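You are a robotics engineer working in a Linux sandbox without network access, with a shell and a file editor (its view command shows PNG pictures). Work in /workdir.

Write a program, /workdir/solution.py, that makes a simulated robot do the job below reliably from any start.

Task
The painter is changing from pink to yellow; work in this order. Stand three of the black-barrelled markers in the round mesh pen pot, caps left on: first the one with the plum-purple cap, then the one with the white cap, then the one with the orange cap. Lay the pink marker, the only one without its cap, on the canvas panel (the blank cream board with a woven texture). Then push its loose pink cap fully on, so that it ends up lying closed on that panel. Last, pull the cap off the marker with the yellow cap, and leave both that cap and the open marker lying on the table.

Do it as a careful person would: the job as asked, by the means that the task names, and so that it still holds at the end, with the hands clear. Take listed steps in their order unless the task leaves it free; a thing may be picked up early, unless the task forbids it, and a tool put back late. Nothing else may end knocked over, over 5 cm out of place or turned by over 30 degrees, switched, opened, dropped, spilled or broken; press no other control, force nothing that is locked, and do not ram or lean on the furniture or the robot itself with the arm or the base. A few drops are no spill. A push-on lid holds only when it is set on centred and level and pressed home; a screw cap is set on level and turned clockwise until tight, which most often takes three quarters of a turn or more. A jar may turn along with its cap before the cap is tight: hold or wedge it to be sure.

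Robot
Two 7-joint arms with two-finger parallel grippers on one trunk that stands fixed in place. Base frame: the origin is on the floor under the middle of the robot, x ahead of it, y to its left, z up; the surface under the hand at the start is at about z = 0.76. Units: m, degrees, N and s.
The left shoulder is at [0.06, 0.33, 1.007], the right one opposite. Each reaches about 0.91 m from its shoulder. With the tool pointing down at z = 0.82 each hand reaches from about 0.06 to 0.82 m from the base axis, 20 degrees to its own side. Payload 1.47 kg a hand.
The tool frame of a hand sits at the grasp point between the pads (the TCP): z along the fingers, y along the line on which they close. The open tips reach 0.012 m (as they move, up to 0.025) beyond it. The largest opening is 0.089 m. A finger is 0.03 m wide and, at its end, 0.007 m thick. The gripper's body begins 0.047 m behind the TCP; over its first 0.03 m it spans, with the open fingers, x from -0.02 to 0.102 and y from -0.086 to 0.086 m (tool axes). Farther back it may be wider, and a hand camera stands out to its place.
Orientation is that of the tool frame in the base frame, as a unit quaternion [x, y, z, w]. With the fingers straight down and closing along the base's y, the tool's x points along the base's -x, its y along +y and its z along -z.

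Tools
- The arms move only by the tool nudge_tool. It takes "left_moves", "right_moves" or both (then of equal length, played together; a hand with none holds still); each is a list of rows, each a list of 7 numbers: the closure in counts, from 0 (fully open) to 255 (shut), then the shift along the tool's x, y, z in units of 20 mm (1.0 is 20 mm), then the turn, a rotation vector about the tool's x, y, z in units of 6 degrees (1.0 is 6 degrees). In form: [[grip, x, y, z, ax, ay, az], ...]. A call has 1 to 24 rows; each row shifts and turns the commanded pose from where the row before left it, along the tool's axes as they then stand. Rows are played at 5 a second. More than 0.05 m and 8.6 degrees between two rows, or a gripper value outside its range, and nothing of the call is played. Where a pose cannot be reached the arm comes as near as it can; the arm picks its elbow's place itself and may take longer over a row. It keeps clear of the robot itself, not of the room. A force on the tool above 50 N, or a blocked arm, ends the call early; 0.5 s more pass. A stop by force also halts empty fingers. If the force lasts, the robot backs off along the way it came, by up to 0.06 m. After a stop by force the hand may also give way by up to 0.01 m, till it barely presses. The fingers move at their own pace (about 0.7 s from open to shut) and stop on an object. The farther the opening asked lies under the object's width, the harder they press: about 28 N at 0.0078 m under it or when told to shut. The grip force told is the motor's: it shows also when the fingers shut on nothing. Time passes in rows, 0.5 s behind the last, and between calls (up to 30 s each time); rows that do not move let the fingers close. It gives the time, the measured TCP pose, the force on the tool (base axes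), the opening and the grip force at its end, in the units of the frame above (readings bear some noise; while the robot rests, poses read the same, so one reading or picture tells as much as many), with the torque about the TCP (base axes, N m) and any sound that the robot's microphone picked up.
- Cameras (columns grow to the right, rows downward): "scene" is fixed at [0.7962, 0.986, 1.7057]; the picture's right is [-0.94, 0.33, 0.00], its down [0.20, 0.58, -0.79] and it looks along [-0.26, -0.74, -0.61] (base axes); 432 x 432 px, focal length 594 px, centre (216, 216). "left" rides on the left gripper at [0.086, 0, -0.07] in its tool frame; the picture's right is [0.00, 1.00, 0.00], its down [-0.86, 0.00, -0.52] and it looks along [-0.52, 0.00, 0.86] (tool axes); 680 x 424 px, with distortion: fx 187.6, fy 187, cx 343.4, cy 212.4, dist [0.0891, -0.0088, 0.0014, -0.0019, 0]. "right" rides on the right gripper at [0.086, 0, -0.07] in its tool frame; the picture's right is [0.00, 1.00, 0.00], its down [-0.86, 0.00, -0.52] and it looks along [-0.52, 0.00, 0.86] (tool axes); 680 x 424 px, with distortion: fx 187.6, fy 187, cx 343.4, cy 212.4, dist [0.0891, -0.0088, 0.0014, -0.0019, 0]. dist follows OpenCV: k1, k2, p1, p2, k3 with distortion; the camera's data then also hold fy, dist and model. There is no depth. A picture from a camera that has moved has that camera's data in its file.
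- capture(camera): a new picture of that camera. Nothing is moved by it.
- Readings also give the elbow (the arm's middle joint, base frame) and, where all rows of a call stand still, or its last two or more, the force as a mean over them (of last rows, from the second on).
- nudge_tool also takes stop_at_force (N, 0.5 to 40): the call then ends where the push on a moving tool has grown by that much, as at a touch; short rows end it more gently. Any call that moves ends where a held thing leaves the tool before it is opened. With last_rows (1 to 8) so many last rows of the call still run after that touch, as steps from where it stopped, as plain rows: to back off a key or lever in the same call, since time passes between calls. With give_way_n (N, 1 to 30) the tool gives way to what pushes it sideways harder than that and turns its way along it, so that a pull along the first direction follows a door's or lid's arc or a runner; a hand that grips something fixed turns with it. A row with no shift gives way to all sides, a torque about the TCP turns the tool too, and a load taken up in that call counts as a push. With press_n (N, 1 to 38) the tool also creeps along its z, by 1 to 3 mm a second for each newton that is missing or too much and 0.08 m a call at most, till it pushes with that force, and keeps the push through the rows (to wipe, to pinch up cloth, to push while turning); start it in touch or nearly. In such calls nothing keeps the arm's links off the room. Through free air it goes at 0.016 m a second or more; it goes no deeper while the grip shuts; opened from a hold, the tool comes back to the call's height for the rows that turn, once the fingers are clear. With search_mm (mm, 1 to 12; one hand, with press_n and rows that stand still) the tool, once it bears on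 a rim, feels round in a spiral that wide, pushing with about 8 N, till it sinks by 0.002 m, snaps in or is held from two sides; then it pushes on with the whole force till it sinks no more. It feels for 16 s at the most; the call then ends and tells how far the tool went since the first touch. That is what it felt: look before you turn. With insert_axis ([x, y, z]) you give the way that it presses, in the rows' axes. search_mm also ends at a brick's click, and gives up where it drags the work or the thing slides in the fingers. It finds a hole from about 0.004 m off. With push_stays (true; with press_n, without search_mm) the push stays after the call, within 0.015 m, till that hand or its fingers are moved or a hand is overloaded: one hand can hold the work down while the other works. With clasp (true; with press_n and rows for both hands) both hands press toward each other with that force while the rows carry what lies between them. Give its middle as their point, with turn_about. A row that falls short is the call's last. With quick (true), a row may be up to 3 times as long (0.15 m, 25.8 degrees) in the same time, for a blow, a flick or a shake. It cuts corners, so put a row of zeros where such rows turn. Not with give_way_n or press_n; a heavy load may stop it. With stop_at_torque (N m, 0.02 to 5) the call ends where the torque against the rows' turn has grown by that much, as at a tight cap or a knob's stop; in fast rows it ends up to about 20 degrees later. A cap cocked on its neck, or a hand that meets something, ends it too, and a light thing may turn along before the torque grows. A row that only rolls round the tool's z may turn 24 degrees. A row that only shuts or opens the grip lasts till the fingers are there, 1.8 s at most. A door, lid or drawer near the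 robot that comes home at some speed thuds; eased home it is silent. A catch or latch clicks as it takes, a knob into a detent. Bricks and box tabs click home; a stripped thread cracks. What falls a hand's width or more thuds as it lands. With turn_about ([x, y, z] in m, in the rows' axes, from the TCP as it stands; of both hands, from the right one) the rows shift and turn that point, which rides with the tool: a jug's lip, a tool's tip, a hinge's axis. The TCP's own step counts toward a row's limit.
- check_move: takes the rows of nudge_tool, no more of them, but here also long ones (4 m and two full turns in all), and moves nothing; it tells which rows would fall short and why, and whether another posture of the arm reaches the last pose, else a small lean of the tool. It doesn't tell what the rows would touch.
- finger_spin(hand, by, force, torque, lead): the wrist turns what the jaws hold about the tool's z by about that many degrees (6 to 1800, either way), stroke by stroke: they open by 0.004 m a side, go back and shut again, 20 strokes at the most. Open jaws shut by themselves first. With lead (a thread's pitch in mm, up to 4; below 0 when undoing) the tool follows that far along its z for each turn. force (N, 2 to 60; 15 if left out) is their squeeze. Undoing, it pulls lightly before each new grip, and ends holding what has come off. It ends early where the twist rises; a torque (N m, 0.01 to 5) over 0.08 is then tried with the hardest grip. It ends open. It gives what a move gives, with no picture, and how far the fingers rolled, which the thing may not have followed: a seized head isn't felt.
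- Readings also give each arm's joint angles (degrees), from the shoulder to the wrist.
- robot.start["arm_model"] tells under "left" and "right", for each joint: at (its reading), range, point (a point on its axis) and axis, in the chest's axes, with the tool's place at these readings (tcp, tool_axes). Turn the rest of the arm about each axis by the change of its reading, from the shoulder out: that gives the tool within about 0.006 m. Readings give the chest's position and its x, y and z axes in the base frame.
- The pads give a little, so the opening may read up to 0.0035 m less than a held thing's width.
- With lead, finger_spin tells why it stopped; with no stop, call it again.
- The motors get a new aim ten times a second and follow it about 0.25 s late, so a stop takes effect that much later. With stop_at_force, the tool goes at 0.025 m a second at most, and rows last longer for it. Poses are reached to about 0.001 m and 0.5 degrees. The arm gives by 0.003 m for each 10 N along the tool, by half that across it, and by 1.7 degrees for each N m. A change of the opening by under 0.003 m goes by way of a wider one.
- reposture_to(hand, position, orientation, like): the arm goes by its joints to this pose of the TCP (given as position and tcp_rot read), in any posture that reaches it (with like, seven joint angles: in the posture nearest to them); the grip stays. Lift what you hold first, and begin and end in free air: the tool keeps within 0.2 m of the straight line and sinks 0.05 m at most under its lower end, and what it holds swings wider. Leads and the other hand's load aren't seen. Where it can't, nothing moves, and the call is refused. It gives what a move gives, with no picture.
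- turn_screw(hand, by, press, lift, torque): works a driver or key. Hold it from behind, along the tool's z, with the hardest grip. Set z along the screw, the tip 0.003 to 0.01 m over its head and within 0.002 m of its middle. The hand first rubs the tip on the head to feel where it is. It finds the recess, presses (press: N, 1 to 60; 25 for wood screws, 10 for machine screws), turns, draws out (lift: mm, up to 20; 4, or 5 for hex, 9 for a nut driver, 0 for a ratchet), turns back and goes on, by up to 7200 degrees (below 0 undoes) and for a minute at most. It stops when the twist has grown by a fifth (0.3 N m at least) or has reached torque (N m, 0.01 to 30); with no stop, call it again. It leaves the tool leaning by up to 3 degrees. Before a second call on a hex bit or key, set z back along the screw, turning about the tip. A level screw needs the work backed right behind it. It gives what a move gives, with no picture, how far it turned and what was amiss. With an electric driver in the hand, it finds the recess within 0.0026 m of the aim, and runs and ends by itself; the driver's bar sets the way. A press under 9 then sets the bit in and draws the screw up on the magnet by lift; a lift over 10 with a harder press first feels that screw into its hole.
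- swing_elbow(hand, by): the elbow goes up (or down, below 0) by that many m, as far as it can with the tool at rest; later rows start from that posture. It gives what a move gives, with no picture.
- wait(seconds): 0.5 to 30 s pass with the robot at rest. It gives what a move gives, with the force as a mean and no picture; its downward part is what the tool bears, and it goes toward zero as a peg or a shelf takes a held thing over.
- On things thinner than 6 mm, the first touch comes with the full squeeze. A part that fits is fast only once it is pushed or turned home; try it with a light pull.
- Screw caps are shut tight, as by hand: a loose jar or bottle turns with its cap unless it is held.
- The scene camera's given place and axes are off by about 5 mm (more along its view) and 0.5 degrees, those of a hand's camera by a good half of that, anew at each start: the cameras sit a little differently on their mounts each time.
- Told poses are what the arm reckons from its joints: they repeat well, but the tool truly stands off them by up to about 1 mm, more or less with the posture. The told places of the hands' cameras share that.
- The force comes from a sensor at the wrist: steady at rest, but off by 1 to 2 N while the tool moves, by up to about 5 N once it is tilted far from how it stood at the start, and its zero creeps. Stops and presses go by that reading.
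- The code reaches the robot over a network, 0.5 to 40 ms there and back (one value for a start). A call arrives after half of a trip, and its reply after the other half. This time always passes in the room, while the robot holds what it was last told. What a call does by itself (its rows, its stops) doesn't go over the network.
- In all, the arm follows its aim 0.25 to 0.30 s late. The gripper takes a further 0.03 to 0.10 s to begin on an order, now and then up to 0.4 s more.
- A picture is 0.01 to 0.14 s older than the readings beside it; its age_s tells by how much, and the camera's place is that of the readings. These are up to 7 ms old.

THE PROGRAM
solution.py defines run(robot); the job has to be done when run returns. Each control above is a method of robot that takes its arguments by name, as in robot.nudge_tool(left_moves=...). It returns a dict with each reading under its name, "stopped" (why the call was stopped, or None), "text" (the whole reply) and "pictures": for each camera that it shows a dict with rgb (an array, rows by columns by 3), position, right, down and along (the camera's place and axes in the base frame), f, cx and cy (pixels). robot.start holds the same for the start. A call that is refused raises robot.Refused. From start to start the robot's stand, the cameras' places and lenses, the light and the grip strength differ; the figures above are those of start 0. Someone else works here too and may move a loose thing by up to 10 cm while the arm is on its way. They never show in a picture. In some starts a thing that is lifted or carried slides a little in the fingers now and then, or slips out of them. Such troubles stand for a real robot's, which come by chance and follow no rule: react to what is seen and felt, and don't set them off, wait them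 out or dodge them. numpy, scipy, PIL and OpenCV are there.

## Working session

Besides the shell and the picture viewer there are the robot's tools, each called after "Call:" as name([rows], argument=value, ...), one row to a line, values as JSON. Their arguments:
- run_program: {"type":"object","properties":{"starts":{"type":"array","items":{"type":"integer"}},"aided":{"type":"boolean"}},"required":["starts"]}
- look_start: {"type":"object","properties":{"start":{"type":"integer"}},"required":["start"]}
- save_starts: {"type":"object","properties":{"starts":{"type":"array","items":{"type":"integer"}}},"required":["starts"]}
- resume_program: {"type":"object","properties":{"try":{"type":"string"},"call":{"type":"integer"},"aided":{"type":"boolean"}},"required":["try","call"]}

Start 0 reads:
time_s: 0.0
left_position: [0.3466, 0.182, 1.1396]
left_tcp_rot: [0.0, 1.0, 0.0, 0.0]
left_ft_force: [0.0, 0.0, 0.0]
left_ft_torque: [0.0, 0.0, 0.0]
left_opening: 0.0888
left_grip_force: 0.1
left_joint angles: [50.1, -29.5, -15.6, 114.7, -7.6, 93.9, -144.1]
left_elbow: [0.007, 0.4161, 1.287]
right_position: [0.3749, -0.1155, 1.0913]
right_tcp_rot: [0.002, 1.0, 0.0, 0.0]
right_ft_force: [0.0, 0.0, 0.0]
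right_ft_torque: [0.0, 0.0, 0.0]
right_opening: 0.0888
right_grip_force: 0.1
right_joint angles: [54.3, -19.6, -16.3, 115.4, -5.5, 83.5, -140.3]
right_elbow: [0.042, -0.38, 1.2999]
chest position: [-0.0001, -0.0, 1.007]
chest axes: [[1.0, -0.0002, 0.0], [0.0002, 1.0, 0.0], [0.0, 0.0, 1.0]]
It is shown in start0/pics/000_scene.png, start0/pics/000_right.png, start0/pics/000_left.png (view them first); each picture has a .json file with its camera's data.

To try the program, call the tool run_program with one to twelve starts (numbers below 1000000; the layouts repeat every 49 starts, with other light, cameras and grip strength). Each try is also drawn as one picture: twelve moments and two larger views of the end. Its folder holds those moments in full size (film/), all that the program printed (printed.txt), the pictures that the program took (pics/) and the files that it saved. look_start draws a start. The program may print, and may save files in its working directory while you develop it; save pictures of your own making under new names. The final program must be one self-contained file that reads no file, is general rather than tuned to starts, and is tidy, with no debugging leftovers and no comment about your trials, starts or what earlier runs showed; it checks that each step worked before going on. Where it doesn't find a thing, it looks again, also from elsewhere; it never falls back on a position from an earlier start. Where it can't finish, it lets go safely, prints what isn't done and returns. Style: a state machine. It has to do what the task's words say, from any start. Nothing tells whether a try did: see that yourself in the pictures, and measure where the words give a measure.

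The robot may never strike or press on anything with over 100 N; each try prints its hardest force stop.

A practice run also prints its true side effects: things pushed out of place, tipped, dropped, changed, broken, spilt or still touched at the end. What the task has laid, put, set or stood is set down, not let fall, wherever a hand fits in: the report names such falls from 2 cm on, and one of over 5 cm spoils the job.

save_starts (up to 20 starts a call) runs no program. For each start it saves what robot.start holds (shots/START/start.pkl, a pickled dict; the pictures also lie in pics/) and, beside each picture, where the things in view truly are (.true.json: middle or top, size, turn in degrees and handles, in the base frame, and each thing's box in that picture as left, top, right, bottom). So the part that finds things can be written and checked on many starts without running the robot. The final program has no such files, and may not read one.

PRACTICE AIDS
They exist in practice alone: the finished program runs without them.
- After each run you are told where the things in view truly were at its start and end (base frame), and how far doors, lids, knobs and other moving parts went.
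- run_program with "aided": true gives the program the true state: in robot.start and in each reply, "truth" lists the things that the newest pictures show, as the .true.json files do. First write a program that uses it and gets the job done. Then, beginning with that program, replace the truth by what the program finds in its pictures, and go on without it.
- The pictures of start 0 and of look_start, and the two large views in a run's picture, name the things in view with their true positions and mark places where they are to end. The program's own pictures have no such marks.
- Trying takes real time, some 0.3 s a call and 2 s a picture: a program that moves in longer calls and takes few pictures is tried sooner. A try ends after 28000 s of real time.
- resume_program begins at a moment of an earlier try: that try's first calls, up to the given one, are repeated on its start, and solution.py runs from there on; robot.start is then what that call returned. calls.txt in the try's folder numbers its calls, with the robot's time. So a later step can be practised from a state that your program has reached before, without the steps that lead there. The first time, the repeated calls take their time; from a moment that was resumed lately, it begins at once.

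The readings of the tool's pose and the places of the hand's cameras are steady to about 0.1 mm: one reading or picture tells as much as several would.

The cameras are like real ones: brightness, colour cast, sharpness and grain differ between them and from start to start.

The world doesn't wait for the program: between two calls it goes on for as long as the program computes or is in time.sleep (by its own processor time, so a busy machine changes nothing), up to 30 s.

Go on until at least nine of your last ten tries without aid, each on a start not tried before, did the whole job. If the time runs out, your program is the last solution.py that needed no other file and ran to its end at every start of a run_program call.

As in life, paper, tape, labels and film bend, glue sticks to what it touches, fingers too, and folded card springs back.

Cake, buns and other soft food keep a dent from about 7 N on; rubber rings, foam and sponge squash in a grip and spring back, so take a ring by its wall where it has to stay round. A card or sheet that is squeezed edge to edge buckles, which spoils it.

```bash
cd /workdir; ls -laR . | head -50; cat start0/pics/*.json; nproc; free -g; python3 -c "import numpy, scipy, cv2, PIL; print(numpy.__version__, scipy.__version__, cv2.__version__, PIL.__version__)"; python3 --version; pip list 2>/dev/null
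```

```text
.:
total 16
drwxr-xr-x  4 agent agent 4096 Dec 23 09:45 .
drwxr-xr-x 22 root  root  4096 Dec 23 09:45 ..
drwxr-xr-x  2 agent agent 4096 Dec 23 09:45 pics
drwxr-xr-x  3 agent agent 4096 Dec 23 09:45 start0

./pics:
total 8
drwxr-xr-x 2 agent agent 4096 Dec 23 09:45 .
drwxr-xr-x 4 agent agent 4096 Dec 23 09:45 ..

./start0:
total 12
drwxr-xr-x 3 agent agent 4096 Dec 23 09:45 .
drwxr-xr-x 4 agent agent 4096 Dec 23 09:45 ..
drwxr-xr-x 2 agent agent 4096 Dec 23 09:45 pics

./start0/pics:
total 1024
drwxr-xr-x 2 agent agent   4096 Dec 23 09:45 .
drwxr-xr-x 3 agent agent   4096 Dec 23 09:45 ..
-rw-r--r-- 1 agent agent    274 Jan  1  1970 000_left.json
-rw-r--r-- 1 agent agent 367823 Jan  1  1970 000_left.png
-rw-r--r-- 1 agent agent    274 Jan  1  1970 000_right.json
-rw-r--r-- 1 agent agent 373856 Jan  1  1970 000_right.png
-rw-r--r-- 1 agent agent    196 Jan  1  1970 000_scene.json
-rw-r--r-- 1 agent agent 281970 Jan  1  1970 000_scene.png
{"position": [0.259, 0.183, 1.2095], "right": [-0.0014, 1.0, -0.0011], "down": [0.8562, 0.0018, 0.5166], "along": [0.5166, -0.0002, -0.8562], "f": 187.6, "cx": 343.4, "cy": 212.4, "fy": 187.0, "dist": [0.0891, -0.0088, 0.0014, -0.0019, 0], "model": "radial", "age_s": 0.025}{"position": [0.2876, -0.1145, 1.161], "right": [0.0022, 1.0, -0.001], "down": [0.8557, -0.0013, 0.5174], "along": [0.5174, -0.002, -0.8557], "f": 187.6, "cx": 343.4, "cy": 212.4, "fy": 187.0, "dist": [0.0891, -0.0088, 0.0014, -0.0019, 0], "model": "radial", "age_s": 0.031}{"position": [0.7962, 0.986, 1.7057], "right": [-0.9424, 0.3346, 0.0], "down": [0.2049, 0.5771, -0.7905], "along": [-0.2645, -0.745, -0.6124], "f": 593.5, "cx": 216.0, "cy": 216.0, "age_s": 0.047}2
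               total        used        free      shared  buff/cache   available
Mem:               3           0           3           0           0           3
Swap:              0           0           0
2.3.5 1.16.1 4.12.0 12.3.0
Python 3.13.15
```

View /workdir/start0/pics/000_scene.png

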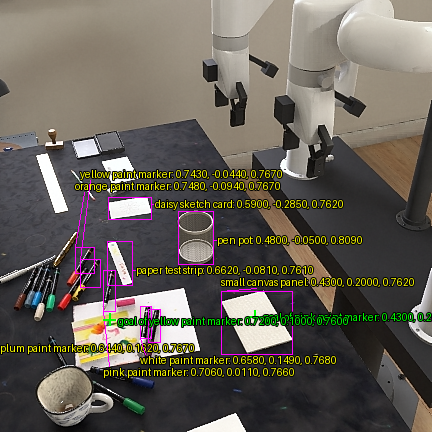

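View /workdir/start0/pics/000_right.png

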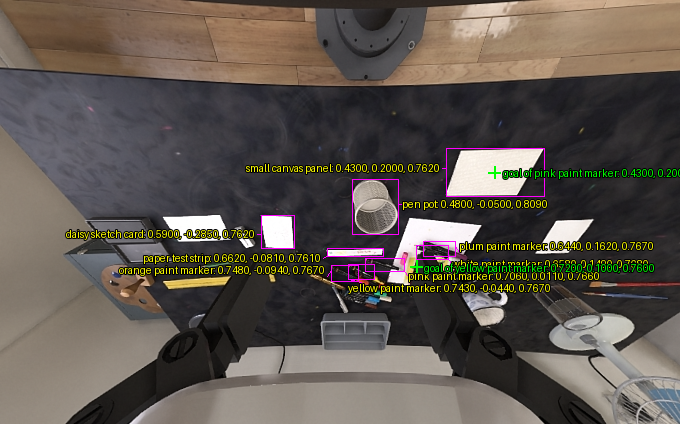

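View /workdir/start0/pics/000_left.png

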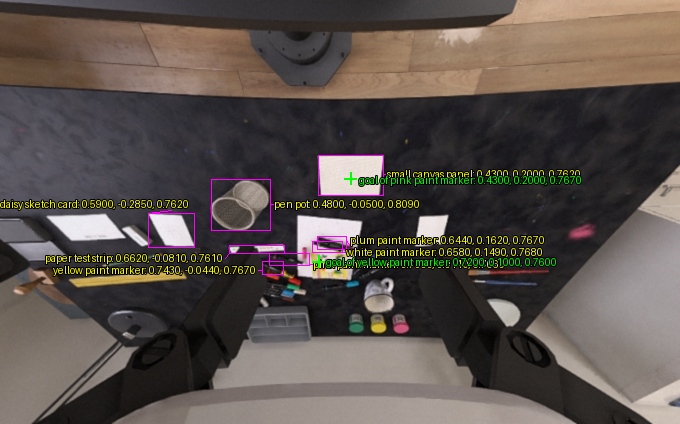

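Call:
save_starts(starts=[0,1,2,3,4,5,6,7,8,9,10,11,12,13,14,15,16,17,18,19])

```text
shots/0: start.pkl, pics/000_scene.true.json, pics/000_right.true.json, pics/000_left.true.json
shots/1: start.pkl, pics/000_scene.true.json, pics/000_right.true.json, pics/000_left.true.json
shots/2: start.pkl, pics/000_scene.true.json, pics/000_right.true.json, pics/000_left.true.json
shots/3: start.pkl, pics/000_scene.true.json, pics/000_right.true.json, pics/000_left.true.json
shots/4: start.pkl, pics/000_scene.true.json, pics/000_right.true.json, pics/000_left.true.json
shots/5: start.pkl, pics/000_scene.true.json, pics/000_right.true.json, pics/000_left.true.json
shots/6: start.pkl, pics/000_scene.true.json, pics/000_right.true.json, pics/000_left.true.json
shots/7: start.pkl, pics/000_scene.true.json, pics/000_right.true.json, pics/000_left.true.json
shots/8: start.pkl, pics/000_scene.true.json, pics/000_right.true.json, pics/000_left.true.json
shots/9: start.pkl, pics/000_scene.true.json, pics/000_right.true.json, pics/000_left.true.json
shots/10: start.pkl, pics/000_scene.true.json, pics/000_right.true.json, pics/000_left.true.json
shots/11: start.pkl, pics/000_scene.true.json, pics/000_right.true.json, pics/000_left.true.json
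shots/12: start.pkl, pics/000_scene.true.json, pics/000_right.true.json, pics/000_left.true.json
shots/13: start.pkl, pics/000_scene.true.json, pics/000_right.true.json, pics/000_left.true.json
shots/14: start.pkl, pics/000_scene.true.json, pics/000_right.true.json, pics/000_left.true.json
shots/15: start.pkl, pics/000_scene.true.json, pics/000_right.true.json, pics/000_left.true.json
shots/16: start.pkl, pics/000_scene.true.json, pics/000_right.true.json, pics/000_left.true.json
shots/17: start.pkl, pics/000_scene.true.json, pics/000_right.true.json, pics/000_left.true.json
shots/18: start.pkl, pics/000_scene.true.json, pics/000_right.true.json, pics/000_left.true.json
shots/19: start.pkl, pics/000_scene.true.json, pics/000_right.true.json, pics/000_left.true.json
```

```bash
cd /workdir; ls -R shots/0; cat shots/0/pics/000_scene.true.json; echo; cat shots/0/pics/000_left.true.json; echo; python3 -c "
import pickle
d=pickle.load(open('shots/0/start.pkl','rb'))
for k,v in d.items():
    if k=='pictures':
        for c,p in v.items(): print(c,{a:(b if a!='rgb' else b.shape) for a,b in p.items()})
    else: print(k,repr(v))
"
```

```text
shots/0:
pics
start.pkl

shots/0/pics:
000_left.json
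000_left.png
000_left.true.json
000_right.json
000_right.png
000_right.true.json
000_scene.json
000_scene.png
000_scene.true.json
{"time_s": 0.0, "things": [{"name": "plum paint marker", "centre": [0.644, 0.162, 0.767], "size": [0.012, 0.012, 0.124], "yaw": -125.0, "tilt": 89, "foot_top_z": [0.76, 0.774], "box": [148, 309, 160, 342]}, {"name": "pen pot", "centre": [0.48, -0.05, 0.809], "size": [0.08, 0.08, 0.098], "yaw": -90.0, "tilt": 0, "foot_top_z": [0.76, 0.858], "box": [178, 211, 213, 264]}, {"name": "white paint marker", "centre": [0.658, 0.149, 0.768], "size": [0.012, 0.012, 0.124], "yaw": -155.0, "tilt": 89, "foot_top_z": [0.761, 0.774], "box": [140, 306, 151, 338]}, {"name": "orange paint marker", "centre": [0.748, -0.094, 0.767], "size": [0.012, 0.012, 0.124], "yaw": -123.0, "tilt": 89, "foot_top_z": [0.76, 0.774], "box": [75, 247, 94, 273]}, {"name": "pink paint marker", "centre": [0.706, 0.011, 0.766], "size": [0.012, 0.012, 0.124], "yaw": -110.0, "tilt": 90, "foot_top_z": [0.76, 0.773], "box": [103, 270, 115, 311]}, {"name": "small canvas panel", "centre": [0.43, 0.2, 0.762], "size": [0.15, 0.1, 0.004], "yaw": -90.0, "tilt": 0, "foot_top_z": [0.76, 0.764], "box": [221, 291, 292, 354]}, {"name": "yellow paint marker", "centre": [0.743, -0.044, 0.767], "size": [0.012, 0.012, 0.124], "yaw": -123.0, "tilt": 89, "foot_top_z": [0.76, 0.774], "box": [80, 259, 100, 287]}, {"name": "painting table", "top": [0.72, 0.1, 0.76], "size": [1.56, 0.86], "yaw": -90.0}, {"name": "daisy sketch card", "centre": [0.59, -0.285, 0.762], "corners": [[0.645, -0.253, 0.76], [0.541, -0.244, 0.76], [0.534, -0.317, 0.76], [0.639, -0.326, 0.76]], "top_z": 0.763, "own_corners": [[0.541, -0.244, 0.76], [0.534, -0.317, 0.76], [0.639, -0.326, 0.76], [0.645, -0.253, 0.76]], "lies_open": 1.0,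 "box": [108, 197, 151, 219]}, {"name": "paper test strip", "centre": [0.662, -0.081, 0.761], "corners": [[0.676, -0.16, 0.76], [0.67, -0.002, 0.76], [0.649, -0.002, 0.76], [0.654, -0.16, 0.76]], "top_z": 0.762, "own_corners": [[0.649, -0.002, 0.76], [0.654, -0.16, 0.76], [0.676, -0.16, 0.76], [0.67, -0.002, 0.76]], "lies_open": 1.0, "box": [107, 241, 132, 285]}]}
{"time_s": 0.0, "things": [{"name": "plum paint marker", "centre": [0.644, 0.162, 0.767], "size": [0.012, 0.012, 0.124], "yaw": -125.0, "tilt": 89, "foot_top_z": [0.76, 0.774], "box": [317, 236, 346, 249]}, {"name": "pen pot", "centre": [0.48, -0.05, 0.809], "size": [0.08, 0.08, 0.098], "yaw": -90.0, "tilt": 0, "foot_top_z": [0.76, 0.858], "box": [211, 179, 270, 230]}, {"name": "white paint marker", "centre": [0.658, 0.149, 0.768], "size": [0.012, 0.012, 0.124], "yaw": -155.0, "tilt": 89, "foot_top_z": [0.761, 0.774], "box": [312, 241, 342, 252]}, {"name": "orange paint marker", "centre": [0.748, -0.094, 0.767], "size": [0.012, 0.012, 0.124], "yaw": -123.0, "tilt": 89, "foot_top_z": [0.76, 0.774]}, {"name": "pink paint marker", "centre": [0.706, 0.011, 0.766], "size": [0.012, 0.012, 0.124], "yaw": -110.0, "tilt": 90, "foot_top_z": [0.76, 0.773], "box": [269, 253, 309, 265]}, {"name": "small canvas panel", "centre": [0.43, 0.2, 0.762], "size": [0.15, 0.1, 0.004], "yaw": -90.0, "tilt": 0, "foot_top_z": [0.76, 0.764], "box": [318, 155, 383, 195]}, {"name": "yellow paint marker", "centre": [0.743, -0.044, 0.767], "size": [0.012, 0.012, 0.124], "yaw": -123.0, "tilt": 89, "foot_top_z": [0.76, 0.774], "box": [262, 261, 283, 274]}, {"name": "painting table", "top": [0.72, 0.1, 0.76], "size": [1.56, 0.86], "yaw": -90.0}, {"name": "daisy sketch card", "centre": [0.59, -0.285, 0.762], "corners": [[0.645, -0.253, 0.76], [0.541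, -0.244, 0.76], [0.534, -0.317, 0.76], [0.639, -0.326, 0.76]], "top_z": 0.763, "own_corners": [[0.541, -0.244, 0.76], [0.534, -0.317, 0.76], [0.639, -0.326, 0.76], [0.645, -0.253, 0.76]], "lies_open": 1.0, "box": [148, 213, 194, 247]}, {"name": "paper test strip", "centre": [0.662, -0.081, 0.761], "corners": [[0.676, -0.16, 0.76], [0.67, -0.002, 0.76], [0.649, -0.002, 0.76], [0.654, -0.16, 0.76]], "top_z": 0.762, "own_corners": [[0.649, -0.002, 0.76], [0.654, -0.16, 0.76], [0.676, -0.16, 0.76], [0.67, -0.002, 0.76]], "lies_open": 1.0, "box": [229, 245, 284, 253]}]}
stopped None
text 'time_s: 0.0\nleft_position: [0.3466, 0.182, 1.1396]\nleft_tcp_rot: [0.0, 1.0, 0.0, 0.0]\nleft_ft_force: [0.0, 0.0, 0.0]\nleft_ft_torque: [0.0, 0.0, 0.0]\nleft_opening: 0.0888\nleft_grip_force: 0.1\nleft_joint angles: [50.1, -29.5, -15.6, 114.7, -7.6, 93.9, -144.1]\nleft_elbow: [0.007, 0.4161, 1.287]\nright_position: [0.3749, -0.1155, 1.0913]\nright_tcp_rot: [0.002, 1.0, 0.0, 0.0]\nright_ft_force: [0.0, 0.0, 0.0]\nright_ft_torque: [0.0, 0.0, 0.0]\nright_opening: 0.0888\nright_grip_force: 0.1\nright_joint angles: [54.3, -19.6, -16.3, 115.4, -5.5, 83.5, -140.3]\nright_elbow: [0.042, -0.38, 1.2999]\nchest position: [-0.0001, -0.0, 1.007]\nchest axes: [[1.0, -0.0002, 0.0], [0.0002, 1.0, 0.0], [0.0, 0.0, 1.0]]'
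time_s 0.0
left_position [0.3466, 0.182, 1.1396]
left_tcp_rot [0.0, 1.0, 0.0, 0.0]
left_ft_force [0.0, 0.0, 0.0]
left_ft_torque [0.0, 0.0, 0.0]
left_opening 0.0888
left_grip_force 0.1
left_joint angles [50.1, -29.5, -15.6, 114.7, -7.6, 93.9, -144.1]
left_elbow [0.007, 0.4161, 1.287]
right_position [0.3749, -0.1155, 1.0913]
right_tcp_rot [0.002, 1.0, 0.0, 0.0]
right_ft_force [0.0, 0.0, 0.0]
right_ft_torque [0.0, 0.0, 0.0]
right_opening 0.0888
right_grip_force 0.1
right_joint angles [54.3, -19.6, -16.3, 115.4, -5.5, 83.5, -140.3]
right_elbow [0.042, -0.38, 1.2999]
chest position [-0.0001, -0.0, 1.007]
chest axes [[1.0, -0.0002, 0.0], [0.0002, 1.0, 0.0], [0.0, 0.0, 1.0]]
scene {'position': array([0.7962, 0.986 , 1.7057]), 'right': array([-0.9424,  0.3346,  0.    ]), 'down': array([ 0.2049,  0.5771, -0.7905]), 'along': array([-0.2645, -0.745 , -0.6124]), 'f': 593.5, 'cx': 216.0, 'cy': 216.0, 'age_s': 0.047, 'rgb': (432, 432, 3)}
right {'position': array([ 0.2876, -0.1145,  1.161 ]), 'right': array([ 0.0022,  1.    , -0.001 ]), 'down': array([ 0.8557, -0.0013,  0.5174]), 'along': array([ 0.5174, -0.002 , -0.8557]), 'f': 187.6, 'cx': 343.4, 'cy': 212.4, 'fy': 187.0, 'dist': array([ 0.0891, -0.0088,  0.0014, -0.0019,  0.    ]), 'model': 'radial', 'age_s': 0.031, 'rgb': (424, 680, 3)}
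left {'position': array([0.259 , 0.183 , 1.2095]), 'right': array([-0.0014,  1.    , -0.0011]), 'down': array([0.8562, 0.0018, 0.5166]), 'along': array([ 5.166e-01, -2.000e-04, -8.562e-01]), 'f': 187.6, 'cx': 343.4, 'cy': 212.4, 'fy': 187.0, 'dist': array([ 0.0891, -0.0088,  0.0014, -0.0019,  0.    ]), 'model': 'radial', 'age_s': 0.025, 'rgb': (424, 680, 3)}
arm_model {'left': {'at': [50.08, -29.47, -15.58, 114.69, -7.62, 93.87, -144.07], 'range': [[-175.0, 175.0], [-116.0, 118.0], [-175.0, 175.0], [-3.0, 181.0], [-175.0, 175.0], [-95.0, 178.0], [-175.0, 175.0]], 'point': [[0.06, 0.33, 0.0], [0.06, 0.33, 0.0], [-0.0325, 0.4406, 0.2551], [0.0066, 0.4158, 0.28], [0.2851, 0.2266, 0.3795], [0.2851, 0.2266, 0.3795], [0.3467, 0.1821, 0.2825]], 'axis': [[0.0, 0.0, -1.0], [0.767, 0.6417, 0.0], [0.3157, -0.3773, -0.8706], [0.5888, 0.7974, -0.1321], [-0.8079, 0.5855, -0.0669], [0.5868, 0.8098, 0.0002], [0.0004, -0.0005, 1.0]], 'slides': [False, False, False, False, False, False, False], 'tcp': [0.3466, 0.1822, 0.1327], 'tool_axes': [[-1.0, -0.0001, 0.0004], [-0.0001, 1.0, 0.0005], [-0.0004, 0.0005, -1.0]]}, 'right': {'at': [54.3, -19.64, -16.32, 115.39, -5.46, 83.5, -140.3], 'range': [[-175.0, 175.0], [-116.0, 118.0], [-175.0, 175.0], [-3.0, 181.0], [-175.0, 175.0], [-95.0, 178.0], [-175.0, 175.0]], 'point': [[0.06, -0.33, 0.0], [0.06, -0.33, 0.0], [0.0025, -0.41, 0.276], [0.0422, -0.38, 0.2929], [0.3162, -0.1637, 0.331], [0.3162, -0.1637, 0.331], [0.3749, -0.1154, 0.2341]], 'axis': [[0.0, 0.0, 1.0], [-0.8121, 0.5835, 0.0], [-0.1961, -0.2729, 0.9418], [-0.6249, 0.7749, 0.0944], [0.7667, 0.632, -0.1124], [-0.6361, 0.7716, -0.0001], [0.0006, 0.0004, -1.0]], 'slides': [False, False, False, False, False, False, False], 'tcp': [0.375, -0.1153, 0.0843], 'tool_axes': [[-1.0, 0.0035, -0.0006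], [0.0035, 1.0, 0.0004], [0.0006, 0.0004, -1.0]]}}
```

Call:
save_starts(starts=[20,21,22,23,24,25,26,27,28,29,30,31,32,33,34])

```text
shots/20: start.pkl, pics/000_scene.true.json, pics/000_right.true.json, pics/000_left.true.json
shots/21: start.pkl, pics/000_scene.true.json, pics/000_right.true.json, pics/000_left.true.json
shots/22: start.pkl, pics/000_scene.true.json, pics/000_right.true.json, pics/000_left.true.json
shots/23: start.pkl, pics/000_scene.true.json, pics/000_right.true.json, pics/000_left.true.json
shots/24: start.pkl, pics/000_scene.true.json, pics/000_right.true.json, pics/000_left.true.json
shots/25: start.pkl, pics/000_scene.true.json, pics/000_right.true.json, pics/000_left.true.json
shots/26: start.pkl, pics/000_scene.true.json, pics/000_right.true.json, pics/000_left.true.json
shots/27: start.pkl, pics/000_scene.true.json, pics/000_right.true.json, pics/000_left.true.json
shots/28: start.pkl, pics/000_scene.true.json, pics/000_right.true.json, pics/000_left.true.json
shots/29: start.pkl, pics/000_scene.true.json, pics/000_right.true.json, pics/000_left.true.json
shots/30: start.pkl, pics/000_scene.true.json, pics/000_right.true.json, pics/000_left.true.json
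shots/31: start.pkl, pics/000_scene.true.json, pics/000_right.true.json, pics/000_left.true.json
shots/32: start.pkl, pics/000_scene.true.json, pics/000_right.true.json, pics/000_left.true.json
shots/33: start.pkl, pics/000_scene.true.json, pics/000_right.true.json, pics/000_left.true.json
shots/34: start.pkl, pics/000_scene.true.json, pics/000_right.true.json, pics/000_left.true.json
```

```bash
cd /workdir; cat > tools_list.py <<'E'
import json,glob,pickle,sys
for s in range(0,49):
    try: d=pickle.load(open(f'shots/{s}/start.pkl','rb'))
    except: continue
    th={}
    for c in ['scene','left','right']:
        for t in json.load(open(f'shots/{s}/pics/000_{c}.true.json'))['things']: th[t['name']]=t
    print('==',s,d['left_position'],d['right_position'],d['chest position'],d['pictures']['scene']['position'], d['pictures']['left']['f'])
    for n in sorted(th):
        t=th[n]
        if 'daisy' in n or 'strip' in n: continue
        print('   ',n,t.get('centre',t.get('top')),t.get('size'),t.get('yaw'),t.get('tilt'))
E
python3 tools_list.py | head -130
```

```text
== 0 [0.3466, 0.182, 1.1396] [0.3749, -0.1155, 1.0913] [-0.0001, -0.0, 1.007] [0.7962 0.986  1.7057] 187.6
    orange paint marker [0.748, -0.094, 0.767] [0.012, 0.012, 0.124] -123.0 89
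    painting table [0.72, 0.1, 0.76] [1.56, 0.86] -90.0 None
    pen pot [0.48, -0.05, 0.809] [0.08, 0.08, 0.098] -90.0 0
    pink paint marker [0.706, 0.011, 0.766] [0.012, 0.012, 0.124] -110.0 90
    plum paint marker [0.644, 0.162, 0.767] [0.012, 0.012, 0.124] -125.0 89
    small canvas panel [0.43, 0.2, 0.762] [0.15, 0.1, 0.004] -90.0 0
    white paint marker [0.658, 0.149, 0.768] [0.012, 0.012, 0.124] -155.0 89
    yellow paint marker [0.743, -0.044, 0.767] [0.012, 0.012, 0.124] -123.0 89
== 1 [0.3652, 0.1426, 1.1445] [0.3474, -0.1811, 1.1699] [0.0001, -0.0, 1.007] [1.0209 0.498  1.4542] 187.6
    orange paint marker [0.748, -0.144, 0.767] [0.012, 0.012, 0.124] -123.0 89
    painting table [0.72, 0.05, 0.76] [1.56, 0.86] -90.0 None
    pen pot [0.48, -0.1, 0.809] [0.08, 0.08, 0.098] -90.0 0
    pink paint marker [0.706, -0.039, 0.766] [0.012, 0.012, 0.124] -110.0 90
    plum paint marker [0.644, 0.113, 0.767] [0.012, 0.012, 0.124] -125.0 89
    small canvas panel [0.43, 0.15, 0.762] [0.15, 0.1, 0.004] -90.0 0
    white paint marker [0.658, 0.099, 0.768] [0.012, 0.012, 0.124] -155.0 89
    yellow paint marker [0.743, -0.094, 0.767] [0.012, 0.012, 0.124] -123.0 89
== 2 [0.3531, 0.1675, 1.1475] [0.3797, -0.0957, 1.1093] [0.0003, -0.0001, 1.0071] [ 0.9717 -0.2655  1.5721] 187.6
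    orange paint marker [0.698, -0.094, 0.767] [0.012, 0.012, 0.124] -123.0 89
    painting table [0.67, 0.1, 0.76] [1.56, 0.86] -90.0 None
    pen pot [0.43, -0.05, 0.809] [0.08, 0.08, 0.098] -90.0 0
    pink marker cap [0.628, 0.061, 0.768] [0.015, 0.014, 0.04] 147.0 90
    pink paint marker [0.656, 0.011, 0.766] [0.012, 0.012, 0.124] -110.0 90
    plum paint marker [0.594, 0.163, 0.767] [0.012, 0.012, 0.124] -125.0 89
    small canvas panel [0.38, 0.2, 0.762] [0.15, 0.1, 0.004] -90.0 0
    white paint marker [0.608, 0.149, 0.768] [0.012, 0.012, 0.124] -155.0 89
    yellow paint marker [0.693, -0.044, 0.767] [0.012, 0.012, 0.124] -123.0 89
== 3 [0.3566, 0.1623, 1.1499] [0.4335, -0.1622, 1.0742] [-0.0, -0.0001, 1.0069] [0.9684 0.0442 1.6584] 187.6
    eraser [0.55, -0.42, 0.766] [0.062, 0.022, 0.012] -164.0 0
    gold marker cap [0.702, -0.246, 0.768] [0.015, 0.014, 0.04] -124.0 90
    gold metallic marker [0.728, -0.206, 0.767] [0.015, 0.015, 0.124] -124.0 90
    orange marker cap [0.724, -0.103, 0.767] [0.014, 0.015, 0.04] -123.0 89
    orange paint marker [0.698, -0.144, 0.767] [0.012, 0.012, 0.124] -123.0 89
    painting table [0.67, 0.05, 0.76] [1.56, 0.86] -90.0 None
    pen pot [0.43, -0.1, 0.809] [0.08, 0.08, 0.098] -90.0 0
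    pink marker cap [0.628, 0.011, 0.768] [0.015, 0.014, 0.04] 147.0 90
    pink paint marker [0.656, -0.039, 0.766] [0.012, 0.012, 0.124] -110.0 90
    plum paint marker [0.594, 0.112, 0.767] [0.012, 0.012, 0.124] -125.0 89
    red paint marker [0.725, -0.075, 0.767] [0.012, 0.012, 0.124] -126.0 89
    small canvas panel [0.38, 0.15, 0.762] [0.15, 0.1, 0.004] -90.0 0
    white paint marker [0.608, 0.099, 0.768] [0.012, 0.012, 0.124] -155.0 89
    yellow paint marker [0.693, -0.094, 0.767] [0.012, 0.012, 0.124] -123.0 89
== 4 [0.3366, 0.2012, 1.1586] [0.3759, -0.1104, 1.0873] [0.0001, -0.0, 1.0069] [ 0.828  -0.8149  1.7465] 187.6
    orange paint marker [0.748, -0.094, 0.767] [0.012, 0.012, 0.124] -123.0 89
    painting table [0.72, 0.1, 0.76] [1.56, 0.86] -90.0 None
    pen pot [0.48, -0.05, 0.809] [0.08, 0.08, 0.098] -90.0 0
    pink paint marker [0.706, 0.011, 0.766] [0.012, 0.012, 0.124] -110.0 90
    plum paint marker [0.644, 0.162, 0.767] [0.012, 0.012, 0.124] -125.0 89
    small canvas panel [0.43, 0.2, 0.762] [0.15, 0.1, 0.004] -90.0 0
    white paint marker [0.658, 0.149, 0.768] [0.012, 0.012, 0.124] -155.0 89
    yellow paint marker [0.743, -0.044, 0.767] [0.012, 0.012, 0.124] -123.0 89
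== 5 [0.3634, 0.145, 1.1051] [0.3738, -0.1189, 1.0827] [0.0001, 0.0, 1.0069] [0.8551 0.6773 1.3923] 187.6
    orange paint marker [0.748, -0.144, 0.767] [0.012, 0.012, 0.124] -123.0 89
    painting table [0.72, 0.05, 0.76] [1.56, 0.86] -90.0 None
    pen pot [0.48, -0.1, 0.809] [0.08, 0.08, 0.098] -90.0 0
    pink paint marker [0.706, -0.039, 0.766] [0.012, 0.012, 0.124] -110.0 90
    plum paint marker [0.644, 0.112, 0.767] [0.012, 0.012, 0.124] -125.0 89
    small canvas panel [0.43, 0.15, 0.762] [0.15, 0.1, 0.004] -90.0 0
    white paint marker [0.658, 0.099, 0.768] [0.012, 0.012, 0.124] -155.0 89
    yellow paint marker [0.743, -0.094, 0.767] [0.012, 0.012, 0.124] -123.0 89
== 6 [0.3516, 0.1725, 1.1158] [0.3723, -0.1218, 1.1575] [-0.0002, -0.0001, 1.0069] [ 0.9529 -0.2488  1.5972] 187.6
    orange paint marker [0.698, -0.094, 0.767] [0.012, 0.012, 0.124] -123.0 89
    painting table [0.67, 0.1, 0.76] [1.56, 0.86] -90.0 None
    pen pot [0.43, -0.05, 0.809] [0.08, 0.08, 0.098] -90.0 0
    pink paint marker [0.656, 0.011, 0.766] [0.012, 0.012, 0.124] -110.0 90
    plum marker cap [0.613, 0.207, 0.769] [0.015, 0.014, 0.04] -126.0 89
    plum paint marker [0.594, 0.163, 0.767] [0.012, 0.012, 0.124] -125.0 89
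    small canvas panel [0.38, 0.2, 0.762] [0.15, 0.1, 0.004] -90.0 0
    white marker cap [0.625, 0.194, 0.769] [0.015, 0.014, 0.04] -155.0 89
    white paint marker [0.608, 0.149, 0.768] [0.012, 0.012, 0.124] -155.0 89
    yellow paint marker [0.693, -0.044, 0.767] [0.012, 0.012, 0.124] -123.0 89
== 7 [0.3728, 0.1215, 1.0741] [0.4091, -0.2165, 1.0917] [-0.0001, 0.0, 1.0069] [0.728  0.4913 1.6252] 187.6
    dark blue marker cap [0.642, 0.228, 0.767] [0.014, 0.015, 0.04] -37.0 89
    eraser [0.55, -0.42, 0.766] [0.062, 0.022, 0.012] -164.0 0
    orange paint marker [0.698, -0.144, 0.767] [0.012, 0.012, 0.124] -123.0 89
    painting table [0.67, 0.05, 0.76] [1.56, 0.86] -90.0 None
    pen pot [0.43, -0.1, 0.809] [0.08, 0.08, 0.098] -90.0 0
    pink marker cap [0.628, 0.011, 0.768] [0.015, 0.014, 0.04] 147.0 90
    pink paint marker [0.656, -0.039, 0.766] [0.012, 0.012, 0.124] -110.0 90
    plum marker cap [0.613, 0.157, 0.769] [0.015, 0.014, 0.04] -126.0 89
    plum paint marker [0.594, 0.112, 0.767] [0.012, 0.012, 0.124] -125.0 89
    small canvas panel [0.38, 0.15, 0.762] [0.15, 0.1, 0.004] -90.0 0
    stained backing sheet [0.626, 0.08, 0.76] None None None
    white marker cap [0.625, 0.144, 0.769] [0.015, 0.014, 0.04] -155.0 89
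    white paint marker [0.608, 0.099, 0.768] [0.012, 0.012, 0.124] -155.0 89
    yellow paint marker [0.693, -0.094, 0.767] [0.012, 0.012, 0.124] -123.0 89
== 8 [0.3433, 0.1871, 1.1316] [0.3674, -0.1341, 1.0754] [0.0, 0.0, 1.007] [0.6094 0.7866 1.4377] 187.6
    orange paint marker [0.748, -0.094, 0.767] [0.012, 0.012, 0.124] -123.0 89
    painting table [0.72, 0.1, 0.76] [1.56, 0.86] -90.0 None
    pen pot [0.48, -0.05, 0.809] [0.08, 0.08, 0.098] -90.0 0
    pink paint marker [0.706, 0.011, 0.766] [0.012, 0.012, 0.124] -110.0 90
    plum paint marker [0.644, 0.163, 0.767] [0.012, 0.012, 0.124] -125.0 89
    small canvas panel [0.43, 0.2, 0.762] [0.15, 0.1, 0.004] -90.0 0
    white paint marker [0.658, 0.149, 0.768] [0.012, 0.012, 0.124] -155.0 89
    yellow paint marker [0.743, -0.044, 0.767] [0.012, 0.012, 0.124] -123.0 89
== 9 [0.3453, 0.1845, 1.1401] [0.4159, -0.2029, 1.0743] [0.0, -0.0001, 1.007] [ 0.5924 -0.6271  1.5527] 187.6
    eraser [0.6, -0.42, 0.766] [0.062, 0.022, 0.012] -164.0 0
    orange paint marker [0.748, -0.144, 0.767] [0.012, 0.012, 0.124] -123.0 89
    painting table [0.72, 0.05, 0.76] [1.56, 0.86] -90.0 None
    pen pot [0.48, -0.1, 0.809] [0.08, 0.08, 0.098] -90.0 0
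    pink paint marker [0.706, -0.039, 0.766] [0.012, 0.012, 0.124] -110.0 90
    plum paint marker [0.644, 0.112, 0.767] [0.012, 0.012, 0.124] -125.0 89
    small canvas panel [0.43, 0.15, 0.762] [0.15, 0.1, 0.004] -90.0 0
    white paint marker [0.658, 0.099, 0.768] [0.012, 0.012, 0.124] -155.0 89
    yellow paint marker [0.743, -0.094, 0.767] [0.012, 0.012, 0.124] -123.0 89
== 10 [0.3303, 0.2101, 1.1276] [0.3793, -0.1005, 1.1715] [0.0001, 0.0002, 1.0071] [0.98   0.0662 1.6498] 187.6
    orange paint marker [0.698, -0.094, 0.767] [0.012, 0.012, 0.124] -123.0 89
    painting table [0.67, 0.1, 0.76] [1.56, 0.86] -90.0 None
    pen pot [0.43, -0.05, 0.809] [0.08, 0.08, 0.098] -90.0 0
    pink paint marker [0.656, 0.011, 0.766] [0.012, 0.012, 0.124] -110.0 90
    plum paint marker [0.594, 0.162, 0.767] [0.012, 0.012, 0.124] -125.0 89
    small canvas panel [0.38, 0.2, 0.762] [0.15, 0.1, 0.004] -90.0 0
    white paint marker [0.608, 0.149, 0.768] [0.012, 0.012, 0.124] -155.0 89
    yellow paint marker [0.693, -0.044, 0.767] [0.012, 0.012, 0.124] -123.0 89
== 11 [0.3465, 0.1805, 1.126] [0.3563, -0.1635, 1.1631] [-0.0, 0.0001, 1.0069] [ 0.8386 -0.3294  1.6628] 187.6
    orange paint marker [0.698, -0.144, 0.767] [0.012, 0.012, 0.124] -123.0 89
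    painting table [0.67, 0.05, 0.76] [1.56, 0.86] -90.0 None
    pen pot [0.43, -0.1, 0.809] [0.08, 0.08, 0.098] -90.0 0
    pink paint marker [0.656, -0.039, 0.766] [0.012, 0.012, 0.124] -110.0 90
    plum marker cap [0.613, 0.157, 0.769] [0.015, 0.014, 0.04] -126.0 89
    plum paint marker [0.594, 0.112, 0.767] [0.012, 0.012, 0.124] -125.0 89
    small canvas panel [0.38, 0.15, 0.762] [0.15, 0.1, 0.004] -90.0 0
    white paint marker [0.608, 0.099, 0.768] [0.012, 0.012, 0.124] -155.0 89
    yellow paint marker [0.693, -0.094, 0.767] [0.012, 0.012, 0.124] -123.0 89
== 12 [0.3416, 0.1918, 1.1412] [0.3622, -0.1492, 1.131] [-0.0, 0.0001, 1.0071] [0.8053 0.5911 1.5842] 187.6
    orange paint marker [0.748, -0.094, 0.767] [0.012, 0.012, 0.124] -123.0 89
    painting table [0.72, 0.1, 0.76] [1.56, 0.86] -90.0 None
    pen pot [0.48, -0.05, 0.809] [0.08, 0.08, 0.098] -90.0 0
    pink paint marker [0.706, 0.011, 0.766] [0.012, 0.012, 0.124] -110.0 90Traceback (most recent call last):
  File "/workdir/tools_list.py", line 12, in <module>
    print('   ',n,t.get('centre',t.get('top')),t.get('size'),t.get('yaw'),t.get('tilt'))
    ~~~~~^^^^^^^^^^^^^^^^^^^^^^^^^^^^^^^^^^^^^^^^^^^^^^^^^^^^^^^^^^^^^^^^^^^^^^^^^^^^^^^
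BrokenPipeError: [Errno 32] Broken pipe
```

```bash
cd /workdir; cat > tools_list.py <<'E'
import json,glob,pickle,sys
import numpy as np
allt={}
for s in range(0,49):
    try: d=pickle.load(open(f'shots/{s}/start.pkl','rb'))
    except: continue
    th={}
    for c in ['scene','left','right']:
        for t in json.load(open(f'shots/{s}/pics/000_{c}.true.json'))['things']: th[t['name']]=t
    tb=th['painting table']
    print('==',s,tb['top'],tb['yaw'],d['left_position'],d['right_position'],d['pictures']['scene']['position'], d['pictures']['left']['f'], d['pictures']['scene']['f'],d['pictures']['scene']['rgb'].shape)
    for n,t in th.items():
        c=np.array(t.get('centre',t.get('top')))-np.array(tb['top'])
        allt.setdefault(n,[]).append((tuple(np.round(c,3)),t.get('yaw'),str(t.get('size')),s))
for n in sorted(allt):
    print(n,len(allt[n]))
    seen={}
    for c,y,sz,s in allt[n]: seen.setdefault((tuple(float(x) for x in c),y,sz),[]).append(s)
    for k,v in seen.items(): print('     ',k,v)
E
python3 tools_list.py
```

```text
== 0 [0.72, 0.1, 0.76] -90.0 [0.3466, 0.182, 1.1396] [0.3749, -0.1155, 1.0913] [0.7962 0.986  1.7057] 187.6 593.5 (432, 432, 3)
== 1 [0.72, 0.05, 0.76] -90.0 [0.3652, 0.1426, 1.1445] [0.3474, -0.1811, 1.1699] [1.0209 0.498  1.4542] 187.6 481.5 (432, 432, 3)
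== 2 [0.67, 0.1, 0.76] -90.0 [0.3531, 0.1675, 1.1475] [0.3797, -0.0957, 1.1093] [ 0.9717 -0.2655  1.5721] 187.6 445.7 (432, 432, 3)
== 3 [0.67, 0.05, 0.76] -90.0 [0.3566, 0.1623, 1.1499] [0.4335, -0.1622, 1.0742] [0.9684 0.0442 1.6584] 187.6 466.5 (432, 432, 3)
== 4 [0.72, 0.1, 0.76] -90.0 [0.3366, 0.2012, 1.1586] [0.3759, -0.1104, 1.0873] [ 0.828  -0.8149  1.7465] 187.6 593.5 (432, 432, 3)
== 5 [0.72, 0.05, 0.76] -90.0 [0.3634, 0.145, 1.1051] [0.3738, -0.1189, 1.0827] [0.8551 0.6773 1.3923] 187.6 463.5 (432, 432, 3)
== 6 [0.67, 0.1, 0.76] -90.0 [0.3516, 0.1725, 1.1158] [0.3723, -0.1218, 1.1575] [ 0.9529 -0.2488  1.5972] 187.6 456.7 (432, 432, 3)
== 7 [0.67, 0.05, 0.76] -90.0 [0.3728, 0.1215, 1.0741] [0.4091, -0.2165, 1.0917] [0.728  0.4913 1.6252] 187.6 447.7 (432, 432, 3)
== 8 [0.72, 0.1, 0.76] -90.0 [0.3433, 0.1871, 1.1316] [0.3674, -0.1341, 1.0754] [0.6094 0.7866 1.4377] 187.6 484.8 (432, 432, 3)
== 9 [0.72, 0.05, 0.76] -90.0 [0.3453, 0.1845, 1.1401] [0.4159, -0.2029, 1.0743] [ 0.5924 -0.6271  1.5527] 187.6 593.5 (432, 432, 3)
== 10 [0.67, 0.1, 0.76] -90.0 [0.3303, 0.2101, 1.1276] [0.3793, -0.1005, 1.1715] [0.98   0.0662 1.6498] 187.6 459.8 (432, 432, 3)
== 11 [0.67, 0.05, 0.76] -90.0 [0.3465, 0.1805, 1.126] [0.3563, -0.1635, 1.1631] [ 0.8386 -0.3294  1.6628] 187.6 447.0 (432, 432, 3)
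== 12 [0.72, 0.1, 0.76] -90.0 [0.3416, 0.1918, 1.1412] [0.3622, -0.1492, 1.131] [0.8053 0.5911 1.5842] 187.6 466.1 (432, 432, 3)
== 13 [0.72, 0.05, 0.76] -90.0 [0.3486, 0.1779, 1.1721] [0.3658, -0.1401, 1.1232] [ 1.0229 -0.3564  1.5467] 187.6 405.4 (432, 432, 3)
== 14 [0.67, 0.1, 0.76] -90.0 [0.3279, 0.2142, 1.153] [0.3778, -0.1066, 1.1414] [0.6316 0.6292 1.6024] 187.6 466.3 (432, 432, 3)
== 15 [0.67, 0.05, 0.76] -90.0 [0.35, 0.1758, 1.1456] [0.4222, -0.1885, 1.0798] [ 0.8824 -0.4518  1.5553] 187.6 434.5 (432, 432, 3)
== 16 [0.72, 0.1, 0.76] -90.0 [0.3503, 0.1751, 1.1404] [0.3629, -0.1479, 1.1612] [ 0.8651 -0.4939  1.5214] 187.6 449.7 (432, 432, 3)
== 17 [0.72, 0.05, 0.76] -90.0 [0.3701, 0.1275, 1.1103] [0.3628, -0.1465, 1.1671] [0.8954 0.4893 1.5727] 187.6 464.7 (432, 432, 3)
== 18 [0.67, 0.1, 0.76] -90.0 [0.3409, 0.1923, 1.174] [0.3811, -0.0895, 1.0889] [ 0.7954 -0.4854  1.5428] 187.6 430.3 (432, 432, 3)
== 19 [0.67, 0.05, 0.76] -90.0 [0.3534, 0.1683, 1.1648] [0.4232, -0.1878, 1.0786] [ 0.9132 -0.2057  1.6652] 187.6 436.7 (432, 432, 3)
== 20 [0.72, 0.1, 0.76] -90.0 [0.3578, 0.1573, 1.0969] [0.3686, -0.131, 1.0756] [0.7324 0.5439 1.6536] 187.6 461.1 (432, 432, 3)
== 21 [0.72, 0.05, 0.76] -90.0 [0.357, 0.1614, 1.1034] [0.3558, -0.1652, 1.1328] [1.0639 0.1741 1.6004] 187.6 508.0 (432, 432, 3)
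== 22 [0.67, 0.1, 0.76] -90.0 [0.3614, 0.1505, 1.1201] [0.3721, -0.1224, 1.1703] [ 0.5567 -0.6419  1.4669] 187.6 466.0 (432, 432, 3)
== 23 [0.67, 0.05, 0.76] -90.0 [0.4318, 0.1668, 1.0721] [0.3588, -0.1566, 1.1613] [0.9804 0.4586 1.4809] 187.6 488.6 (432, 432, 3)
== 24 [0.72, 0.05, 0.76] -90.0 [0.3645, 0.1431, 1.0871] [0.3558, -0.1625, 1.1407] [0.9036 0.6211 1.4303] 187.6 464.5 (432, 432, 3)
== 25 [0.67, 0.1, 0.76] -90.0 [0.328, 0.2134, 1.1756] [0.364, -0.1438, 1.1143] [ 0.9421 -0.0713  1.6659] 187.6 440.2 (432, 432, 3)
== 26 [0.67, 0.05, 0.76] -90.0 [0.3737, 0.1173, 1.122] [0.3656, -0.14, 1.1293] [ 0.9339 -0.4025  1.5504] 187.6 464.7 (432, 432, 3)
== 27 [0.72, 0.05, 0.76] -90.0 [0.3585, 0.1585, 1.1721] [0.3657, -0.1396, 1.1355] [0.5944 0.7601 1.4031] 187.6 479.8 (432, 432, 3)
== 28 [0.67, 0.1, 0.76] -90.0 [0.3625, 0.1485, 1.1353] [0.3635, -0.1472, 1.0886] [0.8181 0.4955 1.6221] 187.6 475.5 (432, 432, 3)
== 29 [0.67, 0.05, 0.76] -90.0 [0.4121, 0.2109, 1.1076] [0.3685, -0.1328, 1.1593] [ 0.6219 -0.6909  1.4478] 187.6 491.2 (432, 432, 3)
== 30 [0.72, 0.05, 0.76] -90.0 [0.3461, 0.1825, 1.1042] [0.3549, -0.166, 1.1124] [ 0.5984 -0.8655  1.8118] 187.6 593.5 (432, 432, 3)
== 31 [0.67, 0.1, 0.76] -90.0 [0.354, 0.1677, 1.1674] [0.3738, -0.1168, 1.1274] [0.7479 0.4699 1.6745] 187.6 466.9 (432, 432, 3)
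== 32 [0.67, 0.05, 0.76] -90.0 [0.3707, 0.1262, 1.0915] [0.3469, -0.1813, 1.1442] [0.938  0.0878 1.6778] 187.6 482.6 (432, 432, 3)
== 33 [0.72, 0.05, 0.76] -90.0 [0.3715, 0.1243, 1.1209] [0.3529, -0.1703, 1.1766] [0.6094 0.6433 1.5587] 187.6 467.6 (432, 432, 3)
== 34 [0.67, 0.1, 0.76] -90.0 [0.3966, 0.2384, 1.0899] [0.3644, -0.1442, 1.1257] [0.9875 0.3477 1.5799] 187.6 524.4 (432, 432, 3)
blank watercolour card 3
      ((-0.12, 0.335, 0.001), None, 'None') [23, 29, 34]
daisy sketch card 16
      ((-0.13, -0.385, 0.002), None, 'None') [0, 2, 3, 4, 5, 7, 8, 9, 15, 18, 19, 20, 25, 28, 31, 34]
dark blue marker cap 5
      ((-0.028, 0.178, 0.007), -37.0, '[0.014, 0.015, 0.04]') [7, 23, 29, 32, 34]
dark blue paint marker 2
      ((0.011, 0.149, 0.007), -37.0, '[0.012, 0.012, 0.124]') [23, 29]
dark green marker cap 2
      ((0.002, 0.223, 0.007), -51.0, '[0.014, 0.015, 0.04]') [29, 34]
eraser 6
      ((-0.12, -0.47, 0.006), -164.0, '[0.062, 0.022, 0.012]') [3, 7, 9, 15, 19, 28]
flower painting 2
      ((-0.002, 0.034, 0.002), None, 'None') [23, 32]
gold marker cap 3
      ((0.032, -0.296, 0.008), -124.0, '[0.015, 0.014, 0.04]') [3, 15, 19]
gold metallic marker 3
      ((0.058, -0.256, 0.007), -124.0, '[0.015, 0.015, 0.124]') [3, 15, 19]
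orange marker cap 3
      ((0.054, -0.153, 0.007), -123.0, '[0.014, 0.015, 0.04]') [3, 15, 19]
orange paint marker 35
      ((0.028, -0.194, 0.007), -123.0, '[0.012, 0.012, 0.124]') [0, 1, 2, 3, 4, 5, 6, 7, 8, 9, 10, 11, 12, 13, 14, 15, 16, 17, 18, 19, 20, 21, 22, 23, 24, 25, 26, 27, 28, 29, 30, 31, 32, 33, 34]
painting table 35
      ((0.0, 0.0, 0.0), -90.0, '[1.56, 0.86]') [0, 1, 2, 3, 4, 5, 6, 7, 8, 9, 10, 11, 12, 13, 14, 15, 16, 17, 18, 19, 20, 21, 22, 23, 24, 25, 26, 27, 28, 29, 30, 31, 32, 33, 34]
paper test strip 17
      ((-0.058, -0.181, 0.001), None, 'None') [0, 2, 3, 4, 5, 7, 8, 9, 14, 15, 18, 19, 20, 25, 26, 28, 31]
pen pot 35
      ((-0.24, -0.15, 0.049), -90.0, '[0.08, 0.08, 0.098]') [0, 1, 2, 3, 4, 5, 6, 7, 8, 9, 10, 11, 12, 13, 14, 15, 16, 17, 18, 19, 20, 21, 22, 23, 24, 25, 26, 27, 28, 29, 30, 31, 32, 33, 34]
pink marker cap 12
      ((-0.042, -0.039, 0.008), 147.0, '[0.015, 0.014, 0.04]') [2, 3, 7, 15, 18, 19, 22, 23, 26, 29, 32, 34]
pink paint marker 35
      ((-0.014, -0.089, 0.006), -110.0, '[0.012, 0.012, 0.124]') [0, 1, 2, 3, 4, 5, 6, 7, 8, 9, 10, 11, 12, 13, 14, 15, 16, 17, 18, 19, 20, 21, 22, 23, 24, 25, 26, 27, 28, 29, 30, 31, 32, 33, 34]
plum marker cap 11
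      ((-0.057, 0.107, 0.009), -126.0, '[0.015, 0.014, 0.04]') [6, 7, 11, 22, 23, 24, 26, 28, 29, 32, 34]
plum paint marker 35
      ((-0.076, 0.062, 0.007), -125.0, '[0.012, 0.012, 0.124]') [0, 3, 4, 5, 7, 9, 10, 11, 12, 13, 14, 15, 16, 17, 19, 20, 21, 22, 23, 24, 25, 26, 27, 28, 29, 30, 31, 33, 34]
      ((-0.076, 0.063, 0.007), -125.0, '[0.012, 0.012, 0.124]') [1, 2, 6, 8, 18, 32]
red paint marker 3
      ((0.055, -0.125, 0.007), -126.0, '[0.012, 0.012, 0.124]') [3, 15, 19]
small canvas panel 35
      ((-0.29, 0.1, 0.002), -90.0, '[0.15, 0.1, 0.004]') [0, 1, 2, 3, 4, 5, 6, 7, 8, 9, 10, 11, 12, 13, 14, 15, 16, 17, 18, 19, 20, 21, 22, 23, 24, 25, 26, 27, 28, 29, 30, 31, 32, 33, 34]
stained backing sheet 7
      ((-0.044, 0.03, 0.0), None, 'None') [7, 22, 23, 26, 29, 32, 34]
white marker cap 9
      ((-0.045, 0.094, 0.009), -155.0, '[0.015, 0.014, 0.04]') [6, 7, 22, 23, 24, 26, 29, 32, 34]
white paint marker 35
      ((-0.062, 0.049, 0.008), -155.0, '[0.012, 0.012, 0.124]') [0, 1, 2, 3, 4, 5, 6, 7, 8, 9, 10, 11, 12, 13, 14, 15, 16, 17, 18, 19, 20, 21, 22, 23, 24, 25, 26, 27, 28, 29, 30, 31, 32, 33, 34]
yellow paint marker 35
      ((0.023, -0.144, 0.007), -123.0, '[0.012, 0.012, 0.124]') [0, 1, 2, 3, 4, 5, 6, 7, 8, 9, 10, 11, 12, 13, 14, 15, 16, 17, 18, 19, 20, 21, 22, 23, 24, 25, 26, 27, 28, 29, 30, 31, 32, 33, 34]
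```

```bash
cd /workdir; python3 -c "
import pickle,cv2,numpy as np
ims=[]
for s in [21,34,3,25]:
    d=pickle.load(open(f'shots/{s}/start.pkl','rb'))
    ims.append(cv2.resize(d['pictures']['scene']['rgb'],None,fx=2,fy=2,interpolation=cv2.INTER_CUBIC))
im=np.vstack([np.hstack(ims[:2]),np.hstack(ims[2:])])
cv2.imwrite('/tmp/a.png',im[...,::-1])
"
```

```text
(no output)
```

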